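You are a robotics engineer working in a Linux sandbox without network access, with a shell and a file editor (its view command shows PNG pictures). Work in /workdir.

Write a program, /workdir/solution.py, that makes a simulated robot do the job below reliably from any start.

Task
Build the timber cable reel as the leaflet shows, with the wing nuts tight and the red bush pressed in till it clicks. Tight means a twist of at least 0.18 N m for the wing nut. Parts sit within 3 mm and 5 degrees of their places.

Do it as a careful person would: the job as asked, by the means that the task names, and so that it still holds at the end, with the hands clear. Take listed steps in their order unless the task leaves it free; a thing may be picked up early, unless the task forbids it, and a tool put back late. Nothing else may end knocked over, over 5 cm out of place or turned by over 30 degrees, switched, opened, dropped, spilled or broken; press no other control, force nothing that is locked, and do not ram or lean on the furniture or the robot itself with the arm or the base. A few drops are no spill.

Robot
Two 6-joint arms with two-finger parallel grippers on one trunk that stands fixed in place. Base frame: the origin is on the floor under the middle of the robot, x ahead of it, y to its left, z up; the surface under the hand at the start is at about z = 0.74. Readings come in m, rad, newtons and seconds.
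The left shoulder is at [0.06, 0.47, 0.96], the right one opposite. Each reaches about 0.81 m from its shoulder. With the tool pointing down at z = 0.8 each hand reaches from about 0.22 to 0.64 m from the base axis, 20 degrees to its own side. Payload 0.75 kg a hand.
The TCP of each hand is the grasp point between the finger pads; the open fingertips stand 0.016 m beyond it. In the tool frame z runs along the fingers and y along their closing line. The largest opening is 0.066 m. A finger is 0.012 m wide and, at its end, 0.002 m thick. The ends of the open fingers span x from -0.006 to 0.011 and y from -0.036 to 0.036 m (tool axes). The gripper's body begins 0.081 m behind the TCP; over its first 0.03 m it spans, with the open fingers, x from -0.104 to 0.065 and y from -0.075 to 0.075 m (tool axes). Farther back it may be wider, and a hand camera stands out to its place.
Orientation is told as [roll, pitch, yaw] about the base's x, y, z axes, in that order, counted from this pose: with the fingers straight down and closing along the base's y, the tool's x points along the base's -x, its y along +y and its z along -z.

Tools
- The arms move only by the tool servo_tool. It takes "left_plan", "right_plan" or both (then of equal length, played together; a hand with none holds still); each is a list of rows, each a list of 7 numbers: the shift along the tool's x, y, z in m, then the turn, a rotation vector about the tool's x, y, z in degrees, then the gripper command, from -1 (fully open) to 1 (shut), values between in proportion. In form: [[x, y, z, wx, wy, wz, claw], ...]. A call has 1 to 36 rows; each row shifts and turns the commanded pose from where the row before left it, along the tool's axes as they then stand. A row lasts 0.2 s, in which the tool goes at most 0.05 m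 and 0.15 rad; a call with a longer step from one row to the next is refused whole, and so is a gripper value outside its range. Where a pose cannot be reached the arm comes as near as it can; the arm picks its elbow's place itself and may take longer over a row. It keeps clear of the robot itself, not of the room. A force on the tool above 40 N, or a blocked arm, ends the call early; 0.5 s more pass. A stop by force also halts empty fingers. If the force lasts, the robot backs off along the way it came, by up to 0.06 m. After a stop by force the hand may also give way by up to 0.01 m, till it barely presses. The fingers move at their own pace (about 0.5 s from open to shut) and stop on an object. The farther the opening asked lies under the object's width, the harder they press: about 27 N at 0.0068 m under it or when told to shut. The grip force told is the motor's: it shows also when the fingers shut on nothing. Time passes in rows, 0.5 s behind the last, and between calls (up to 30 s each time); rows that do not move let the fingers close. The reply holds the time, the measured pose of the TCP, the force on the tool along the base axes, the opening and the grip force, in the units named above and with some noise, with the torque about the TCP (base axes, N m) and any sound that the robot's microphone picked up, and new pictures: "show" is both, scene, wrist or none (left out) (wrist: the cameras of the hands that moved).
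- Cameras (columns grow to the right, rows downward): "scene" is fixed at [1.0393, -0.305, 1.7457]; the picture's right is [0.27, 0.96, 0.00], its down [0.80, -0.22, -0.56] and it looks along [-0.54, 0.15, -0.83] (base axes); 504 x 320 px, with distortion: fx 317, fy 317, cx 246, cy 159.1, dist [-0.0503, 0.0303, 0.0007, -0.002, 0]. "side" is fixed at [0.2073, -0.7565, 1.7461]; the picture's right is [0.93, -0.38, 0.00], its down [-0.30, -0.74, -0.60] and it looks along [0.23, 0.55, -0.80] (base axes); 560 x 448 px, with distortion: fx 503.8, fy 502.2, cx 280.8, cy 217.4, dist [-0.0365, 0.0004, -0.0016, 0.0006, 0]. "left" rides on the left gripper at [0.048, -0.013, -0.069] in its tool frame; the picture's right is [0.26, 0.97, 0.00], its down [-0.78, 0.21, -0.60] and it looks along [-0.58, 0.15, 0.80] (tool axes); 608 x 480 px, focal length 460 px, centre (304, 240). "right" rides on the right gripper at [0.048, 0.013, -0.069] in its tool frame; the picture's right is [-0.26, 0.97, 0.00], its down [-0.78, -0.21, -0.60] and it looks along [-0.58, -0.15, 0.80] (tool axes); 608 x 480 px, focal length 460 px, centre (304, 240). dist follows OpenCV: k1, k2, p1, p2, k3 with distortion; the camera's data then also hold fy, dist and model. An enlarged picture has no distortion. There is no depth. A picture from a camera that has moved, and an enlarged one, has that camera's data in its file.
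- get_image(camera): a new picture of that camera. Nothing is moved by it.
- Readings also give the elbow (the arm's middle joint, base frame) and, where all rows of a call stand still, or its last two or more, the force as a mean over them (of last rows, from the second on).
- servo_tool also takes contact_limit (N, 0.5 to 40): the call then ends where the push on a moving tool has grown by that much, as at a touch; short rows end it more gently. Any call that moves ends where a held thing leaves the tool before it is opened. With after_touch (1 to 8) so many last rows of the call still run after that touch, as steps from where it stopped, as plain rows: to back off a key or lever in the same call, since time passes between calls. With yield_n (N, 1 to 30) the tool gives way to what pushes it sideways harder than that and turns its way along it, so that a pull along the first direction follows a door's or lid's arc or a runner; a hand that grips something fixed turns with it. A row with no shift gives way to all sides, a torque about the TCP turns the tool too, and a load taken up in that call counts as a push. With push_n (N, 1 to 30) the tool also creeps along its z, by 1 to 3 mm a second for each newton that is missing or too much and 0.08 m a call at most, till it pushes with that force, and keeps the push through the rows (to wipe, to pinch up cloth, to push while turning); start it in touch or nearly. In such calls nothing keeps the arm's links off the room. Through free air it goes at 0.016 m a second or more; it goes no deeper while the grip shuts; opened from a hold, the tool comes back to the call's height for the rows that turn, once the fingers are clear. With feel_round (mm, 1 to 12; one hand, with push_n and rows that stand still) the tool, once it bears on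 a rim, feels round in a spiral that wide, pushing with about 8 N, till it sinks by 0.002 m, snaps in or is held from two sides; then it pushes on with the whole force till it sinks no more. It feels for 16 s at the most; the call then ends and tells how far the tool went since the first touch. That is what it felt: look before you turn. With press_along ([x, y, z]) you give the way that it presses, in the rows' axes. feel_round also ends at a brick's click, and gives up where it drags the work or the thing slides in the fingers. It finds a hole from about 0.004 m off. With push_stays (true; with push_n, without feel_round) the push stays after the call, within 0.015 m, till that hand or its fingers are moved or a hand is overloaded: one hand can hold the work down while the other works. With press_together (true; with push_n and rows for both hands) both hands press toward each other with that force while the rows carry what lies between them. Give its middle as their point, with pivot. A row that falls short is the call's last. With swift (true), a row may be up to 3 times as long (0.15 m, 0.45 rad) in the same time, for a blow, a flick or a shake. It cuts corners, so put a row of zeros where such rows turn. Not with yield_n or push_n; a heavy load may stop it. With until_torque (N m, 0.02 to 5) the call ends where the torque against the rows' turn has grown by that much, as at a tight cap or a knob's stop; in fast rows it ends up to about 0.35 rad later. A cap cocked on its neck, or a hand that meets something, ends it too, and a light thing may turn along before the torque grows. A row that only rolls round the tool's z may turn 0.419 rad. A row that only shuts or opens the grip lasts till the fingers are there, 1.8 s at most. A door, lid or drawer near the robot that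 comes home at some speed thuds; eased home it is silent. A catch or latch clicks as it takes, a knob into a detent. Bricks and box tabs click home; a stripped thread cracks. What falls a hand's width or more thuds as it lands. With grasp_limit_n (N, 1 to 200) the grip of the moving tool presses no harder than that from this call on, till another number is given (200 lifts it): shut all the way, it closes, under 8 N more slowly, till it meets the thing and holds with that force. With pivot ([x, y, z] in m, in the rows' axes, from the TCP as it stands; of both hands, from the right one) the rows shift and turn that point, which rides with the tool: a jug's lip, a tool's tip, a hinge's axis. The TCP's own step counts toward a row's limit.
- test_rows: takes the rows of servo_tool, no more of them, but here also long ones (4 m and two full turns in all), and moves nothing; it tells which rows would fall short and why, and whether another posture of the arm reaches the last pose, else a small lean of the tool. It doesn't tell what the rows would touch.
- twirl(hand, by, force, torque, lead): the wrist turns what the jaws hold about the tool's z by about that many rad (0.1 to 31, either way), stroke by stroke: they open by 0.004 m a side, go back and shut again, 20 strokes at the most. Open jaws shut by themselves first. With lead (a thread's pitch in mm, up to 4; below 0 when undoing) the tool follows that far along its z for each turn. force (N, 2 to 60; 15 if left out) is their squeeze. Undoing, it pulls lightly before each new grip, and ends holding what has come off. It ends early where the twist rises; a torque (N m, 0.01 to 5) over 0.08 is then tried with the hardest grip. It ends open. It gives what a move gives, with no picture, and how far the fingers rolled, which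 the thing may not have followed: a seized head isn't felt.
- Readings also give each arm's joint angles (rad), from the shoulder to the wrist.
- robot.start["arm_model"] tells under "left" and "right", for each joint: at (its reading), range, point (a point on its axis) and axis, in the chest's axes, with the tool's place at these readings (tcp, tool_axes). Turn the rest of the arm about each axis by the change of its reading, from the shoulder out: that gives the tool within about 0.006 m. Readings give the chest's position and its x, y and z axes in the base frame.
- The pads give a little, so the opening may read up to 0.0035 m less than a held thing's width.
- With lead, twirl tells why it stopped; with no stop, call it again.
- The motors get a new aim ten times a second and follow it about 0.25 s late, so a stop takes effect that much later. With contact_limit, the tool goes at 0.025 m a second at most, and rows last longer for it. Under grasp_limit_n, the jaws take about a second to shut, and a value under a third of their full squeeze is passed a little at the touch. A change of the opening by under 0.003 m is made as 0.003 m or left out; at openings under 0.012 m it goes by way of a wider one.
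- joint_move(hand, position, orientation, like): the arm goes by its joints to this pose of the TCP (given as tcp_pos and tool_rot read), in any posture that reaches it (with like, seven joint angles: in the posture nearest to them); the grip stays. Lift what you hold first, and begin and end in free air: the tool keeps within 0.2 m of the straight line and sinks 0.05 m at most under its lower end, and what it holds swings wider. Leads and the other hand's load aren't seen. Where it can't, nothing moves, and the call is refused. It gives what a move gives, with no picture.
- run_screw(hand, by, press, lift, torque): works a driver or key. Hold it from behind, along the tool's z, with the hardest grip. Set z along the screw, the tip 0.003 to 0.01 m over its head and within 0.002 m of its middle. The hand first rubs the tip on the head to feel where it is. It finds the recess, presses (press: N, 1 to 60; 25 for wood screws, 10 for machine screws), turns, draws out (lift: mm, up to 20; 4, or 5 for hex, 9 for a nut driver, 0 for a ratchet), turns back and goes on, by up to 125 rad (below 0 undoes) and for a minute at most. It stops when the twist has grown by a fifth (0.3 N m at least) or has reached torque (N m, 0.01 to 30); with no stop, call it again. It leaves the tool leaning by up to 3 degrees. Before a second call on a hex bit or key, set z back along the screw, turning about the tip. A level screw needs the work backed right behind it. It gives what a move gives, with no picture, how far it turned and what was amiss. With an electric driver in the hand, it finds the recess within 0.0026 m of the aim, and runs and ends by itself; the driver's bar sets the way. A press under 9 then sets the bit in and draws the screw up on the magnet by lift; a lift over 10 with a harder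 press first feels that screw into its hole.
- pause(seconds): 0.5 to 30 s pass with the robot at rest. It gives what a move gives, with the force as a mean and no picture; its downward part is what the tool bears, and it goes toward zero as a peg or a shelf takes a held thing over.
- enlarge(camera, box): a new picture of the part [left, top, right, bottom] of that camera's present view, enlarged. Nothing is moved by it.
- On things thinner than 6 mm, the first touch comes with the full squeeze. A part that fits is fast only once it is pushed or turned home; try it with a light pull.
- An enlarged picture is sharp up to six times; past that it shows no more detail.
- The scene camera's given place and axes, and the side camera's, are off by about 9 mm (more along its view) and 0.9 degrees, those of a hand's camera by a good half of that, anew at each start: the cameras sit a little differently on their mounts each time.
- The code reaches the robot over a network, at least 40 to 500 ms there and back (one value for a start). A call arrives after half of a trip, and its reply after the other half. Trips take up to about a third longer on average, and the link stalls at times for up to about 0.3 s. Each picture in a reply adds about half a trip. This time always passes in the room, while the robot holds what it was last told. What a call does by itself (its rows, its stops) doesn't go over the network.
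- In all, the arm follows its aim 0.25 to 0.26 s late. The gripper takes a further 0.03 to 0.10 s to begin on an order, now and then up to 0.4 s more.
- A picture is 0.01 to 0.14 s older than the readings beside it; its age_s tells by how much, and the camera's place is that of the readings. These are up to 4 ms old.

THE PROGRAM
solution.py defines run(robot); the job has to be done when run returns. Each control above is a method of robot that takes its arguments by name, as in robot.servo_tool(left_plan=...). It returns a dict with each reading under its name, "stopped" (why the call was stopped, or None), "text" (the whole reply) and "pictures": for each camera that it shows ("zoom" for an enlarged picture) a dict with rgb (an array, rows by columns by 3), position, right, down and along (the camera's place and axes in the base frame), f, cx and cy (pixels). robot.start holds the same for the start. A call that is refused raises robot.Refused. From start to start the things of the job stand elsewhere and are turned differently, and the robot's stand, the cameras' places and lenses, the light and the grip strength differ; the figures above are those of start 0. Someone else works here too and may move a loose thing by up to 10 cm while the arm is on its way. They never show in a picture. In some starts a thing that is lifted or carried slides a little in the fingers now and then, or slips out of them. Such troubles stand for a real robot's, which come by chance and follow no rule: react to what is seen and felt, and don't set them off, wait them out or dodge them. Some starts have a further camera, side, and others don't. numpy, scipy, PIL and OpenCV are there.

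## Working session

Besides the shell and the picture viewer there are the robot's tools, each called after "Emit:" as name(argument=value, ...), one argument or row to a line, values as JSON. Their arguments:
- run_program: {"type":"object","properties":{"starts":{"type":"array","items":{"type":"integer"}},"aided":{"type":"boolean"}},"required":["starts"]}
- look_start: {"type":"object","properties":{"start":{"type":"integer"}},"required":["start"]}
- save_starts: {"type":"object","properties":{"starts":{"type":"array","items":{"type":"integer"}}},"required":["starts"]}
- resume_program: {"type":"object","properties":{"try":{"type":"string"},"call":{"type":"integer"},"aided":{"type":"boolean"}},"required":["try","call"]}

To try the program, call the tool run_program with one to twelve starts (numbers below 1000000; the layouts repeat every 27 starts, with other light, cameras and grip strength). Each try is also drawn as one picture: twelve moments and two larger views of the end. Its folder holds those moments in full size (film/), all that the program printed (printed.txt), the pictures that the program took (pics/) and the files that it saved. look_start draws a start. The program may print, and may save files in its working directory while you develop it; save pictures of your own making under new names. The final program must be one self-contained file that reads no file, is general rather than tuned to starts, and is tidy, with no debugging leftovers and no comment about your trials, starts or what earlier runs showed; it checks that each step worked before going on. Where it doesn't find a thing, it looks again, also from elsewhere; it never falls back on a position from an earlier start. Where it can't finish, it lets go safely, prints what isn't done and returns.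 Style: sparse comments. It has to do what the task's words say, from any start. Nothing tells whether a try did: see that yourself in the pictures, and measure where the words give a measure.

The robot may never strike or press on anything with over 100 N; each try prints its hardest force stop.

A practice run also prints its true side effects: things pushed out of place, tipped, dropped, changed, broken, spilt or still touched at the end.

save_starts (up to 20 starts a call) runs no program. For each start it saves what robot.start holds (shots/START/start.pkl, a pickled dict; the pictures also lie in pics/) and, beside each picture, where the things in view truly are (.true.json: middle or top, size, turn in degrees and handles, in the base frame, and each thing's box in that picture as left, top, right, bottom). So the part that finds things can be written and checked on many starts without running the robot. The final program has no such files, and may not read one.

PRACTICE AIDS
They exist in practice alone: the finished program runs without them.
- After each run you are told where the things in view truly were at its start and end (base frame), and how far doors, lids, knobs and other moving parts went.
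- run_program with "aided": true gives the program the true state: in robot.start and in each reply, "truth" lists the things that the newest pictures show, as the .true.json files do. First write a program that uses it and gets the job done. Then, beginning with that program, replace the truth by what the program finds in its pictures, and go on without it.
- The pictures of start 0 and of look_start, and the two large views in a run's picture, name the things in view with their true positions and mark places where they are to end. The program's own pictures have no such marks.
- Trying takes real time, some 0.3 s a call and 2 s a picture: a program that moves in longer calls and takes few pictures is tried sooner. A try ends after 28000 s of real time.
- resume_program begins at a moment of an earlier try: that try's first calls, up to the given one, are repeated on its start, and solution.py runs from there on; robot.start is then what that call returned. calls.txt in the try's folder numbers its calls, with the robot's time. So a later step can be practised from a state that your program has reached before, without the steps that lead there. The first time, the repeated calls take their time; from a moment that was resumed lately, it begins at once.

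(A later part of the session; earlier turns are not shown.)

```bash
cd /workdir; cat src/a_math.py src/b_arm.py src/c_vision.py
```

```text
"""Builds the timber cable reel: tube, eight staves, upper flange, washers, wing nuts, red bush."""
import contextlib
import copy
import functools
import itertools

import cv2
import numpy as np
from scipy.optimize import least_squares
from scipy.spatial import ConvexHull

cv2.setNumThreads(1)
MM = 0.001
DEG = np.pi / 180
BENCH = 0.74
X, Y, Z = np.eye(3)


class Trouble(Exception):
    """A step did not work out."""


# ---------------------------------------------------------------- poses

def unit(v):
    return v / (np.linalg.norm(v, axis=-1, keepdims=True) + 1e-12)


def norm(v):
    return float(np.linalg.norm(v))


def wrap(a, period=2 * np.pi):
    return (a + period / 2) % period - period / 2


def heading(a):
    return np.array([np.cos(a), np.sin(a), 0.0])


def bearing(v):
    return float(np.arctan2(v[1], v[0]))


def rot(v):
    return cv2.Rodrigues(np.asarray(v, float))[0]


def rotvec(R):
    v = 0.5 * np.array([R[2, 1] - R[1, 2], R[0, 2] - R[2, 0], R[1, 0] - R[0, 1]])
    s, c = norm(v), (R[0, 0] + R[1, 1] + R[2, 2] - 1) / 2
    if s < 1e-6:
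        return v if c > 0 else cv2.Rodrigues(np.ascontiguousarray(R[:3, :3]))[0].ravel()
    return v * np.arctan2(s, c) / s


def swing(a, b):
    """The least rotation that takes direction a to direction b."""
    v = np.cross(a, b)
    return rot(unit(v) * np.arctan2(norm(v), a @ b))


def pose(p=(0, 0, 0), R=None):
    T = np.eye(4)
    T[:3, 3] = p
    if R is not None:
        T[:3, :3] = R
    return T


def flat(x, y, z, yaw=0.0):
    return pose((x, y, z), rot(Z * yaw))


def inv(T):
    return pose(-T[:3, :3].T @ T[:3, 3], T[:3, :3].T)


def put(T, P):
    return np.asarray(P, float) @ T[:3, :3].T + T[:3, 3]


def at(T):
    return T[:3, 3].copy()


def yaw_of(T):
    return bearing(T[:3, 0])


def lean_of(T):
    return float(np.arccos(np.clip(T[2, 2], -1, 1)))


def moved(T, v):
    return pose(v) @ T


def nudge(T, d):
    """T shifted by d[:3] and turned about its own origin by d[3:], both along the outer axes."""
    return pose(T[:3, 3] + d[:3], rot(d[3:]) @ T[:3, :3])


def gap(A, B):
    """The nudge that takes B to A."""
    return np.r_[A[:3, 3] - B[:3, 3], rotvec(A[:3, :3] @ B[:3, :3].T)]


def levelled(T):
    return pose(at(T), swing(T[:3, 2], Z) @ T[:3, :3])


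def skew(v):
    return np.array([[0, -v[2], v[1]], [v[2], 0, -v[0]], [-v[1], v[0], 0]])


def downward(yaw, pitch=0.0):
    """Tool axes with the camera looking toward yaw, the fingers leaning that way by pitch."""
    return rot(Z * yaw) @ rot(-Y * pitch) @ np.diag([-1.0, 1.0, -1.0])


# ---------------------------------------------------------------- arms

WRIST_TO_TOOL = np.array([[0.0, 0, 1], [0, 1, 0], [-1, 0, 0]])
OPENING, TIP, PAD = 66 * MM, 15.7 * MM, 4 * MM
# Half the band in which friction holds each joint against its command, in rad; the shoulder's grows with its load.
STICTION = np.array([2.6, 2.0, 4.8, 4.0, 4.5, 4.2]) * 1e-3
SHOULDER, ROLL = np.eye(6)[[1, 5]]
# How far off a joint ends once it has been moved.
SCATTER = np.array([1.2, 2.6, 1.8, 2.0, 2.0, 2.0]) * 1e-3


class Arm:
    """One arm: its kinematics, the error of its readings and its moves. Poses are true poses."""

    def __init__(self, robot, side):
        self.robot, self.side, self.reply = robot, side, robot.start
        model = robot.start['arm_model'][side]
        joints = [0, 1, 3, 4, 5, 6]
        points = np.array(model['point'] + [model['tcp']])
        self.mirror = 1 if side == 'right' else -1
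        self.signs = np.array([self.mirror, 1, 1, self.mirror, 1, self.mirror])
        self.base = points[1] + robot.start['chest position']
        self.links = [norm(points[b] - points[a]) for a, b in ((1, 3), (3, 5), (5, 7))]
        upper = points[3] - points[1]
        self.rest = np.arctan2(upper[2], upper[:2] @ unit(points[5, :2] - points[1, :2])) + model['at'][1]
        self.limits = np.array(model['range'])[joints]
        self.error = np.zeros(16)
        self.load = 0.0
        self.slack = np.zeros(6)
        self.opening = OPENING
        self.doubt = 61
        self.looked = None
        self.parked = self.clicked = False
        self.part = self.grasp = self.held = None
        self.read(robot.start)
        self.lens = inv(self.chain(self.q)[0]) @ camera_pose(robot.start['pictures'][side])

    def chain(self, q):
        """Tool pose, joint axes and points on them, for the arm without errors."""
        turn = rot(Z * q[0])
        lift = self.rest - q[1]
        elbow = self.base + turn @ np.array([np.cos(lift), 0, np.sin(lift)]) * self.links[0]
        fore = turn @ rot(Y * (q[1] + q[2] - np.pi / 2))
        wrist = elbow + fore[:, 0] * self.links[1]
        hand = fore @ rot(X * q[3]) @ rot(Y * q[4])
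        T = pose(wrist + hand[:, 0] * self.links[2], hand @ rot(X * q[5]) @ WRIST_TO_TOOL)
        axes = np.array([Z, turn[:, 1], turn[:, 1], fore[:, 0], hand[:, 1], hand[:, 0]])
        return T, axes, np.array([self.base, self.base, elbow, wrist, wrist, wrist])

    def place_wrist(self, azimuth, out, up, pointing):
        """The first five joints for a wrist place and a finger direction, or None."""
        a, b, _ = self.links
        span = np.hypot(out, up)
        if not 0.12 < span < a + b - 1e-4:
            return None
        lift = np.arctan2(up, out) + np.arccos((a * a + span * span - b * b) / (2 * a * span))
        pitch = np.arctan2(up - a * np.sin(lift), out - a * np.cos(lift))
        d = (rot(Z * azimuth) @ rot(-Y * pitch)).T @ pointing
        shoulder = self.rest - lift
        return np.array([azimuth, shoulder, np.pi / 2 - shoulder - pitch,
                         np.arctan2(d[1], -d[2]), np.arccos(np.clip(d[0], -1, 1)), 0.0])

    def unchain(self, T):
        w = at(T) - T[:3, 2] * self.links[2] - self.base
        q = self.place_wrist(bearing(w), np.hypot(w[0], w[1]), w[2], T[:3, 2])
        if q is not None:
            x = self.chain(q)[0][:3, :3].T @ T[:3, 0]
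            q[5] = np.arctan2(x[1], x[0])
        return q

    def torques(self, q, load):
        """Gravity's torque on each joint, from rough link masses."""
        T, axes, points = self.chain(q)
        places = np.array([(points[1] + points[2]) / 2, (points[2] + points[3]) / 2, put(T, (0, 0, -0.115)), at(T)])
        weights = np.array([7.8, 6.9, 8.8, load]) * (np.arange(6)[:, None] <= [1, 2, 4, 4])
        arms = weights @ places - weights.sum(1)[:, None] * points
        return axes[:, 1] * arms[:, 0] - axes[:, 0] * arms[:, 1]

    def bend(self, q, load=None):
        """True joint angles less the read ones."""
        give = np.r_[0, self.error[12:16], 0]
        return self.error[:6] + give * (self.torques(q, self.load if load is None else load) - [0, 6, 3.5, 0, 0, 0])

    def true(self, q, load=None):
        return self.chain(q + self.bend(q, load))[0]

    def mount(self):
        return self.lens @ pose(self.error[6:9], rot(self.error[9:12]))

    def solve(self, T, spare=0.0):
        """Joint readings at which the tool truly is at T, or None."""
        aim = self.unchain(T)
        if aim is None:
            return None
        q = aim - self.bend(aim - self.bend(aim))
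        room = np.minimum(q - self.limits[:, 0], self.limits[:, 1] - q)
        straight = np.pi / 2 - self.rest
        if room.min() < 0.08 + spare or q[2] < straight + 0.2 + spare or q[4] < 0.2 + spare or abs(q[3]) > 2.0:
            return None
        return q

    def read(self, reply):
        self.reply = reply
        angles = np.array(reply[self.side + '_joint angles'])[[0, 1, 3, 4, 5, 6]] * self.signs
        roll, pitch, yaw = reply[self.side + '_tool_rot']
        T = pose(reply[self.side + '_tcp_pos'], rot(Z * yaw) @ rot(Y * pitch) @ rot(X * roll) @ downward(0))
        q = self.unchain(T)
        self.q = q if q is not None and np.abs(q - angles).max() < 0.02 else angles

    @property
    def tool(self):
        return self.true(self.q)

    @property
    def width(self):
        return self.reply[self.side + '_width']

    @property
    def twist(self):
        return self.reply[self.side + '_wrist_torque'][2]

    def send(self, rows, aim=None, **options):
        """Runs rows that take the joints' command to aim, or leave it. False if they ended early."""
        claw = float(np.clip(1 - 2 * self.opening / OPENING, -1, 1))
        rows = [[float(v) for v in row] + [claw] for row in rows]
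        aim = self.q + self.slack if aim is None else aim
        self.parked = False
        self.read(self.robot.servo_tool(**{self.side + '_plan': rows}, **options))
        heard = self.reply['text'].partition('heard:')[2].partition('\n')[0]
        if heard: log('  HEARD', heard)
        self.clicked |= 'snap' in heard or 'click' in heard
        stopped = self.reply['stopped'] or 'out of reach' in self.reply['text']
        self.slack = np.zeros(6) if stopped else aim - self.q
        return not stopped

    def follow(self, path, rest=0, show=None, bearing_on=False, lead=1, **options):
        """Runs through joint readings, leading each joint by its friction. False if it ended early."""
        path = list(path)
        band = lead * (STICTION + SHOULDER * 0.0017 * abs(self.torques(path[-1], self.load)[1]))
        while path:
            last, slack, rows = self.q, np.clip(self.slack, -band, band), []
            T = self.chain(last + self.slack)[0]
            while path and len(rows) < 30:
                q = path.pop(0)
                slack = np.where(np.abs(q - last) > 4e-4, np.sign(q - last) * band, slack)
                U = self.chain(q + slack)[0]
                d = gap(inv(T) @ U, np.eye(4))
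                count = int(max(norm(d[:3]) / 0.049, norm(d[3:]) / 0.148)) + 1
                rows += [np.r_[rot(-d[3:] * k / count) @ d[:3], d[3:] / DEG] / count for k in range(count)]
                T, last = U, q
            rows += [np.zeros(6)] * (0 if path else rest)
            if not self.send(rows, last + slack, **options, **({'show': show} if show and not path else {})):
                return False
            if lead and not bearing_on:
                self.slack = np.clip(self.slack, -band, band)
        return True

    def arc(self, start, goal):
        """Joint readings from start to goal, with the wrist going round the shoulder."""
        ends = []
        for q in (start, goal):
            T, _, points = self.chain(q)
            w = points[3] - self.base
            ends.append(np.r_[q[0], w @ heading(q[0]), w[2], rot(-Z * q[0]) @ T[:3, 2], q[5] + q[3] * np.cos(q[4])])
        d = ends[1] - ends[0]
        shift = norm(at(self.chain(goal)[0]) - at(self.chain(start)[0]))
        path = []
        for t in eased(max(shift / 0.038, abs(d[0]) / 0.085, np.hypot(norm(d[3:6]), d[6] - d[0]) / 0.125))[:-1]:
            s = ends[0] + t * d
            pointing = unit(s[3:6])
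            up = s[2] + self.links[2] * (s[5] - pointing[2])
            q = self.place_wrist(s[0], min(s[1], np.sqrt(0.603 ** 2 - up ** 2)), up, rot(Z * s[0]) @ pointing)
            q[5] = s[6] - q[3] * np.cos(q[4])
            path.append(np.clip(q, self.limits[:, 0] + 0.06, self.limits[:, 1] - 0.06))
        return path + [goal]

    def line(self, start, goal, step=0.025):
        """Joint readings along the straight way between two poses."""
        d = gap(goal, start)
        path = [self.solve(nudge(start, d * t), -0.06) for t in eased(max(norm(d[:3]) / step, norm(d[3:]) / 0.11))]
        if any(q is None for q in path) or np.abs(np.diff(path + path[-1:], axis=0)).max() > 1.0:
            raise Trouble('the %s hand cannot go straight there' % self.side)
        return path

    def glide(self, goal, step=0.025, **options):
        return self.follow(self.line(self.tool, goal, step), **options)

    def raised(self, T, height):
        """T lifted to that height, and drawn in as far as the arm's reach asks."""
        inward = -heading(bearing(at(T) - self.base))
        for pull in np.arange(0, 0.2, 0.01):
            U = moved(T, Z * max(height - T[2, 3], 0) + inward * pull)
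            if self.solve(U, -0.02) is not None:
                return U
        raise Trouble('the %s hand cannot rise there' % self.side)

    def rise(self, T, height):
        """Joint readings from T up to that height."""
        steps = eased((height - T[2, 3]) / 0.035) if height > T[2, 3] + 0.003 else []
        return [self.solve(self.raised(T, T[2, 3] + t * (height - T[2, 3])), -0.06) for t in steps]

    def across(self, start, goal):
        """Like arc, but by way of an upright hand where the wrist would pass through straight."""
        path = self.arc(start, goal)
        if min(q[4] for q in path) < min(start[4], goal[4], 0.3) - 0.03:
            middle = self.chain(path[len(path) // 2])[0]
            upright = self.raised(pose(at(middle), swing(middle[:3, 2], -Z) @ middle[:3, :3]), 0)
            via = self.solve(upright, -0.06)
            path = self.arc(start, via) + self.arc(via, goal)
        return path

    def viewpoint(self, target, R, distance, row=120):
        """The pose with axes R that has the target in that picture row, so far from the camera."""
        return pose(target - R @ put(self.mount(), unit(np.array([0, (row - 240) / 460, 1])) * distance), R)

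    def jacobian(self, q, point):
        _, axes, places = self.chain(q + self.bend(q))
        return np.vstack([np.cross(axes, put(self.true(q), point) - places).T, axes.T])

    def dipped(self, point, z):
        """The joints as they are, but with the shoulder turned till that point of the tool is at z."""
        q = self.q
        for _ in range(2):
            q = q + SHOULDER * (z - put(self.true(q), point)[2]) / self.jacobian(q, point)[2, 1]
        return q

    def settle(self, goal, point=(PAD, 0, 0.01), within=0.7 * MM, upright=None, tries=6):
        """Moves as few joints as will do, till that point of the tool is at its goal.

        Without upright, the point is only lined up, so that the shoulder alone will lower it to the goal."""
        weights = 1 / np.array([within, within, upright or 1, 0.02, 0.02, 0.025])
        for attempt in range(tries + 1):
            q = self.q if upright else self.dipped(point, put(goal, point)[2])
            miss = weights * gap(goal @ pose(point), self.true(q) @ pose(point))
            if norm(miss) < 1 + 0.1 * attempt or attempt == tries:
                log('  settle', attempt, miss / weights * 1e3, round((self.tool[2, 3] - goal[2, 3]) * 1e3, 1))
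                return
            J = self.jacobian(q, point)
            J = (J if upright else J - np.outer(J[:, 1], J[2] / J[2, 1])) * weights[:, None]
            choices = []
            for moving in itertools.product((0, 1), repeat=6):
                step = np.linalg.solve((J * moving).T @ (J * moving) + 300 * np.eye(6), (J * moving).T @ miss)
                choices.append((norm(miss - J @ step) ** 2 + norm(J * moving * SCATTER) ** 2, step))
            step = min(choices[1:], key=lambda choice: choice[0])[1]
            if not upright and put(self.true(self.q + step), point)[2] < put(goal, point)[2] + 1.5 * MM:
< truncated lines 367-422 >
...* count, self.q + self.slack + ROLL * angle, **options)

    def grip(self, opening):
        """Sets the fingers, with any push taken off the arm."""
        self.opening = opening
        self.follow([self.q], rest=2, lead=0)

    def look(self):
        """A picture taken at rest."""
        if self.side not in self.reply['pictures'] or self.looked is self.reply:
            self.send([np.zeros(6)], show='wrist')
        self.looked = self.reply
        return View(self.reply['pictures'][self.side], self)


def eased(rows):
    """Shares of a way that takes that many rows at full pace, with a gentle start and end."""
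    n = int(rows + 1.7) if rows > 0.3 else 1
    pace = np.minimum(np.minimum(np.arange(n) + 1, n - np.arange(n) - 0.3) / 2, 1)
    return np.cumsum(pace) / pace.sum()


def camera_pose(picture):
    u, _, v = np.linalg.svd(np.stack([picture['right'], picture['down'], picture['along']], 1))
    return pose(picture['position'], u @ v)


# ---------------------------------------------------------------- seeing

class Shape:
    """A part as edge samples, round sides and convex solids, in its own frame."""

    def __init__(self, step):
        self.step, self.points, self.along = step, np.zeros((0, 3)), np.zeros((0, 3))
        self.facing, self.rounds, self.solids, self.hulls = np.zeros((0, 3)), [], [], []

    def add(self, points, along, facing=None):
        """With facing (outward, upward), the samples show only from that side."""
        self.points, self.along = np.vstack([self.points, points]), np.vstack([self.along, along])
        self.facing = np.vstack([self.facing, facing[0] * np.cross(along, Z) + facing[1] * Z if facing else 0 * along])
        return self

    def line(self, a, b, step=None, facing=None):
        a, b = np.array(a, float), np.array(b, float)
        n = int(norm(b - a) / (step or self.step)) + 1
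        return self.add(a + (b - a) * ((np.arange(n) + 0.5) / n)[:, None], np.tile(unit(b - a), (n, 1)), facing)

    def loop(self, corners, step=None, facing=None):
        for a, b in zip(corners, np.roll(corners, -1, 0)):
            self.line(a, b, step, facing)
        return self

    def ring(self, r, z, centre=(0, 0, 0), step=None, facing=None):
        points = polygon(r, z, max(10, int(2 * np.pi * r / (step or self.step))))
        return self.add(points + centre, unit(np.cross(Z, points)), facing)

    def solid(self, corners):
        planes = np.unique(np.round(ConvexHull(corners).equations, 7), axis=0)
        middle = np.mean(corners, axis=0)
        self.solids.append((planes, middle, np.linalg.norm(corners - middle, axis=1).max()))
        return self.bulk(corners)

    def bulk(self, corners):
        """A convex piece that is in the hand's way but hides no edges."""
        self.hulls.append(np.asarray(corners))
        return self

    def drum(self, r, low, high, centre=(0, 0, 0), sides=True):
        if sides:
            self.rounds.append((r, low, high, np.array(centre, float)))
        return self.solid(cylinder(r, low, high) + centre)

    def edges(self, eye):
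        """The samples that the part itself does not hide from eye."""
        front = ((eye - self.points) * self.facing).sum(1) >= 0
        points, along = [self.points[front]], [self.along[front]]
        for r, low, high, centre in self.rounds:
            span = norm((eye - centre)[:2])
            if span > 1.2 * r:
                n = int((high - low) / self.step) + 2
                heights = np.outer(low + (high - low) * (np.arange(n) + 0.5) / n, Z)
                for side in (-1, 1):
                    points.append(centre + r * heading(bearing(eye - centre) + side * np.arccos(r / span)) + heights)
                    along.append(np.tile(Z, (n, 1)))
        points, along = np.vstack(points), np.vstack(along)
        seen = ~self.hides(eye, points, -0.15 * MM)
        return points[seen], along[seen]

    def hides(self, eye, points, margin):
        hidden, rays = np.zeros(len(points), bool), points - eye
        directions = unit(rays)
        for planes, middle, radius in self.solids:
            near = np.flatnonzero((directions @ (middle - eye)) ** 2 > norm(middle - eye) ** 2 - (radius + 0.003) ** 2)
            if len(near):
                slope = rays[near] @ planes[:, :3].T + 1e-12
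                t = (margin - planes[:, 3] - planes[:, :3] @ eye) / slope
                enter, leave = np.where(slope < 0, t, 0).max(1), np.where(slope > 0, t, 1).min(1)
                hidden[near] |= enter < np.minimum(leave, 1)
        return hidden


def polygon(r, z, n, phase=0.0):
    a = phase + np.arange(n) * 2 * np.pi / n
    return np.stack([r * np.cos(a), r * np.sin(a), np.full(n, z)], 1)


def cylinder(r, low, high):
    return np.vstack([polygon(r, z, 24 if r < 0.05 else 48) for z in (low, high)])


def box(xs, ys, zs):
    return np.array([(x, y, z) for x in xs for y in ys for z in zs]) * MM


def sample(image, uv):
    flat_uv = np.asarray(uv, np.float32).reshape(-1, 2)
    n = len(flat_uv)
    grid = np.vstack([flat_uv, np.zeros((1024 - n % 1024, 2), np.float32)]).reshape(-1, 1024, 2)
    values = cv2.remap(image, grid, None, cv2.INTER_LINEAR, borderMode=cv2.BORDER_REPLICATE)
    return values.reshape((-1,) + image.shape[2:])[:n].reshape(np.shape(uv)[:-1] + image.shape[2:])


def blur(image, sigma):
    return cv2.GaussianBlur(image.astype(np.float32), (0, 0), sigma)


class View:
    """A picture with the pose of its camera."""

    def __init__(self, picture, arm=None):
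        self.rgb, self.f, self.arm, self.wide = picture['rgb'], picture['f'], arm, False
        self.centre = np.array([picture['cx'], picture['cy']]) - 0.5
        self.size = np.array(self.rgb.shape[1::-1])
        self.open, self.grains, self.hues = self.inside(), {}, {}
        if arm is None:
            self.camera = camera_pose(picture)
            K = np.array([[self.f, 0, self.centre[0]], [0, self.f, self.centre[1]], [0, 0, 1]])
            lens = K.copy()
            lens[1, 1] = picture.get('fy', self.f)
            self.rgb = cv2.undistort(self.rgb, lens, np.array(picture.get('dist', np.zeros(5))), None, K)
        else:
            self.q, self.load, self.width = arm.q, arm.load, arm.width
            self.refresh()

    def inside(self):
        return np.pad(np.ones(self.size[::-1] - 6, np.float32), 3)

    def soft(self):
        return blur(np.sqrt(self.rgb.astype(np.float32)), 0.7)

    def shed(self):
        """Frees the memory of what can be worked out again."""
        vars(self).pop('soft', None)
        self.grains, self.hues = {}, {}

    def refresh(self):
        """Places the camera by the arm's newest calibration, and masks the fingers."""
        self.tool = self.arm.true(self.q, self.load)
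        self.camera = self.tool @ self.arm.mount()
        mask = np.zeros(self.rgb.shape[:2], np.uint8)
        for corners in fingers(FINGER_SHADE, self.width):
            cv2.fillConvexPoly(mask, cv2.convexHull(self.project(put(self.tool, corners)).astype(np.int32)), 1)
        self.open = self.inside() * (1 - cv2.dilate(mask, np.ones((self.arm.doubt,) * 2, np.uint8)))

    @property
    def eye(self):
        return at(self.camera)

    def project(self, points):
        p = (points - self.eye) @ self.camera[:3, :3]
        return p[..., :2] / np.maximum(p[..., 2:], 0.004) * self.f + self.centre

    def ray(self, uv):
        d = (np.asarray(uv, float) - self.centre) / self.f
        return np.concatenate([d, np.ones(d.shape[:-1] + (1,))], -1) @ self.camera[:3, :3].T

    def on_level(self, uv, z):
        d = self.ray(uv)
        return self.eye + d * ((z - self.eye[2]) / np.minimum(d[..., 2:], -1e-3))

    def shows(self, points, others=()):
        points = np.asarray(points, float)
        seen = sample(self.open, np.clip(self.project(points), -5, 2000)) > 0.5
        for shape, T in others:
            seen &= ~shape.hides(put(inv(T), self.eye), put(inv(T), points.reshape(-1, 3)), 0.7 * MM).reshape(seen.shape)
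        return seen

    def edges(self, shape, T, others=()):
        """The part's edge samples that this picture should show."""
        points, along = shape.edges(put(inv(T), self.eye))
        seen = self.shows(put(T, points), others)
        return points[seen], along[seen]

    def across(self, points, along):
        uv = self.project(points)
        t = unit(self.project(points + along * 1e-4) - uv)
        return uv, np.stack([t[..., 1], -t[..., 0]], -1)

    def search(self, uv, normals, reach):
        """Offset and strength of the best edge along each normal."""
        step = 0.5 if reach < 8 else 1.0
        offsets = np.arange(-reach - 2 * step, reach + 2.01 * step, step)
        spots = uv[:, None] + offsets[:, None] * normals[:, None]
        side = 1.2 * np.stack([-normals[:, 1], normals[:, 0]], 1)[:, None]
        profile = sample(self.soft, np.stack([spots - side, spots, spots + side])).mean(0)
        g = np.linalg.norm(profile[:, 2:] - profile[:, :-2], axis=2) / (2 * step)
        offsets = offsets[2:-2]
        peaks = (g[:, 1:-1] >= g[:, 2:]) & (g[:, 1:-1] > g[:, :-2])
        score = peaks * np.minimum(g[:, 1:-1], 1.2) * np.exp(-0.5 * (offsets / (0.8 * reach)) ** 2)
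        best, rows = score.argmax(1), np.arange(len(uv))
        a, b, c = g[rows, best], g[rows, best + 1], g[rows, best + 2]
        fine = np.clip(0.5 * (a - c) / np.minimum(a - 2 * b + c, -1e-6), -1, 1)
        return offsets[best] + fine * step, b * (score.max(1) > 0)

    def grain(self, sigma):
        """Edge directions with their angle doubled, strong and faint edges weighing nearly alike."""
        if sigma not in self.grains:
            soft = blur(self.soft, 0.7)
            gx, gy = (cv2.Sobel(soft, cv2.CV_32F, *d, scale=0.125) for d in ((1, 0), (0, 1)))
            field = np.stack([(gx * gx - gy * gy).sum(2), 2 * (gx * gy).sum(2)], -1)
            field *= (self.open / (np.linalg.norm(field, axis=2) + 0.025))[..., None]
            self.grains[sigma] = blur(field, sigma) * max(1.0, sigma / 1.5) ** 0.5
        return self.grains[sigma]

    def scan(self, shape, T, shifts, sigma, others=(), most=150):
        """Summed agreement of the part's edges with the picture at each shift, and their number."""
        points, along = shape.edges(put(inv(T), self.eye))
        points, along = put(T, points), along @ T[:3, :3].T
        keep = np.ones(len(points), bool)
        for other, U in others:
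            keep &= ~other.hides(put(inv(U), self.eye), put(inv(U), points), 0.0)
        stride = keep.sum() // most + 1
        points, along = points[keep][::stride], along[keep][::stride]
        if not len(points):
            return np.zeros(len(shifts)), np.zeros(len(shifts))
        n = self.across(points, along)[1]
        wanted = np.stack([n[:, 0] ** 2 - n[:, 1] ** 2, 2 * n[:, 0] * n[:, 1]], 1)
        uv = np.clip(self.project(points + shifts[:, None]), -5, 2000)
        seen = sample(self.open, uv)
        return ((sample(self.grain(sigma), uv) * wanted).sum(2) * seen).sum(1), seen.sum(1) + 0.15 * len(points)

    def hue(self, name):
        """Where the picture has the colour of wood, or is red or blue."""
        if not self.hues:
            r, g, b = np.moveaxis(blur(self.rgb, 1.0), 2, 0)
            total = r + g + b + 30
            self.hues = {'wood': ((r - b) / total > np.where(r > 215, 0.085, 0.12)) & (g > 0.56 * r) & (g > 1.15 * b),
                         'red': ((r - g) / total > 0.24) & (g - b < 0.25 * (r - g)),
                         'blue': ((b - r) / total > 0.17) & ((b - g) / total > 0.11)}
        return self.hues[name] * self.open


class Fit:
    """A part's pose found from its edges: T, how many samples were in view and the share that agree."""

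    def __init__(self, views, shape, T, spread, reaches=(6, 3, 2), others=(), axes=None, prior=None, pivot=(0, 0, 0),
                 blunt=1):
        prior = T if prior is None else prior
        about = np.block([[np.eye(3), -skew(prior[:3, :3] @ pivot)], [np.zeros((3, 3)), np.eye(3)]])
        weigh = np.diag(1 / np.array(spread)) @ np.kron(np.eye(2), np.eye(3) if axes is None else axes.T)
        middle, weighed = pose(pivot), weigh @ about
        self.seen, self.share = 0, 0.0
        for reach in reaches:
            pairs = []
            for view in views:
                points, along = view.edges(shape, T, others)
                if len(points):
                    uv, normals = view.across(put(T, points), along @ T[:3, :3].T)
                    offset, strength = view.search(uv, normals, reach)
                    trust = strength ** 4 / (strength ** 4 + 0.2 ** 4)
                    pairs.append((view, points, uv + offset[:, None] * normals, normals, trust))
            if not pairs:
                break
            trust = np.concatenate([pair[4] for pair in pairs])
            for scale in (reach / 2, reach / 4, max(reach / 6, 0.45)):
                J, miss = (np.concatenate(part) for part in zip(*[self.linearise(T, *pair[:4]) for pair in pairs]))
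                weights = trust / (1 + (miss / scale) ** 2) ** 2 / max(scale, 0.7 * blunt) ** 2
                pull = J.T @ (weights * miss) + weighed.T @ weigh @ gap(prior @ middle, T @ middle)
                T = nudge(T, np.linalg.solve(J.T @ (J * weights[:, None]) + weighed.T @ weighed, pull))
            self.seen = len(miss)
            self.share = float(np.mean(trust * (np.abs(miss) < 1.0)))
        self.T = T

    @staticmethod
    def linearise(T, view, points, found, normals):
        points = put(T, points)
        p = (points - view.eye) @ view.camera[:3, :3]
        xy = p[:, :2] / p[:, 2:]
        g = np.c_[normals, -(normals * xy).sum(1)] * (view.f / p[:, 2:]) @ view.camera[:3, :3].T
        return np.c_[g, np.cross(points - at(T), g)], ((found - xy * view.f - view.centre) * normals).sum(1)


def ranged(T, prior, point, eye, spread, axes=np.eye(3)):
    """T slid along the line of sight toward the prior, since size tells the range only roughly."""
    sight, off = unit(put(T, point) - eye), put(T, point) - put(prior, point)
    a, b = sight @ axes / spread, off @ axes / spread
    return moved(T, sight * np.clip(-(a @ b) / (a @ a + (2.2 * MM) ** -2), -4 * MM, 4 * MM))


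def square(reach, step):
    side = np.arange(-round(reach / step), round(reach / step) + 1) * step
    return np.stack(np.broadcast_arrays(side[:, None], side, 0.0), -1).reshape(-1, 3)


def best_pose(views, shape, poses, shifts, sigma, others=()):
    """The score and pose, of all poses under all shifts, whose edges agree best with the pictures."""
    best = -1.0, poses[0]
    for T in poses:
        total, count = np.sum([view.scan(shape, T, shifts, sigma, others) for view in views], axis=0)
        score = total / np.maximum(count, 1)
        if score.max() > best[0]:
            best = float(score.max()), moved(T, shifts[score.argmax()])
    return best
```

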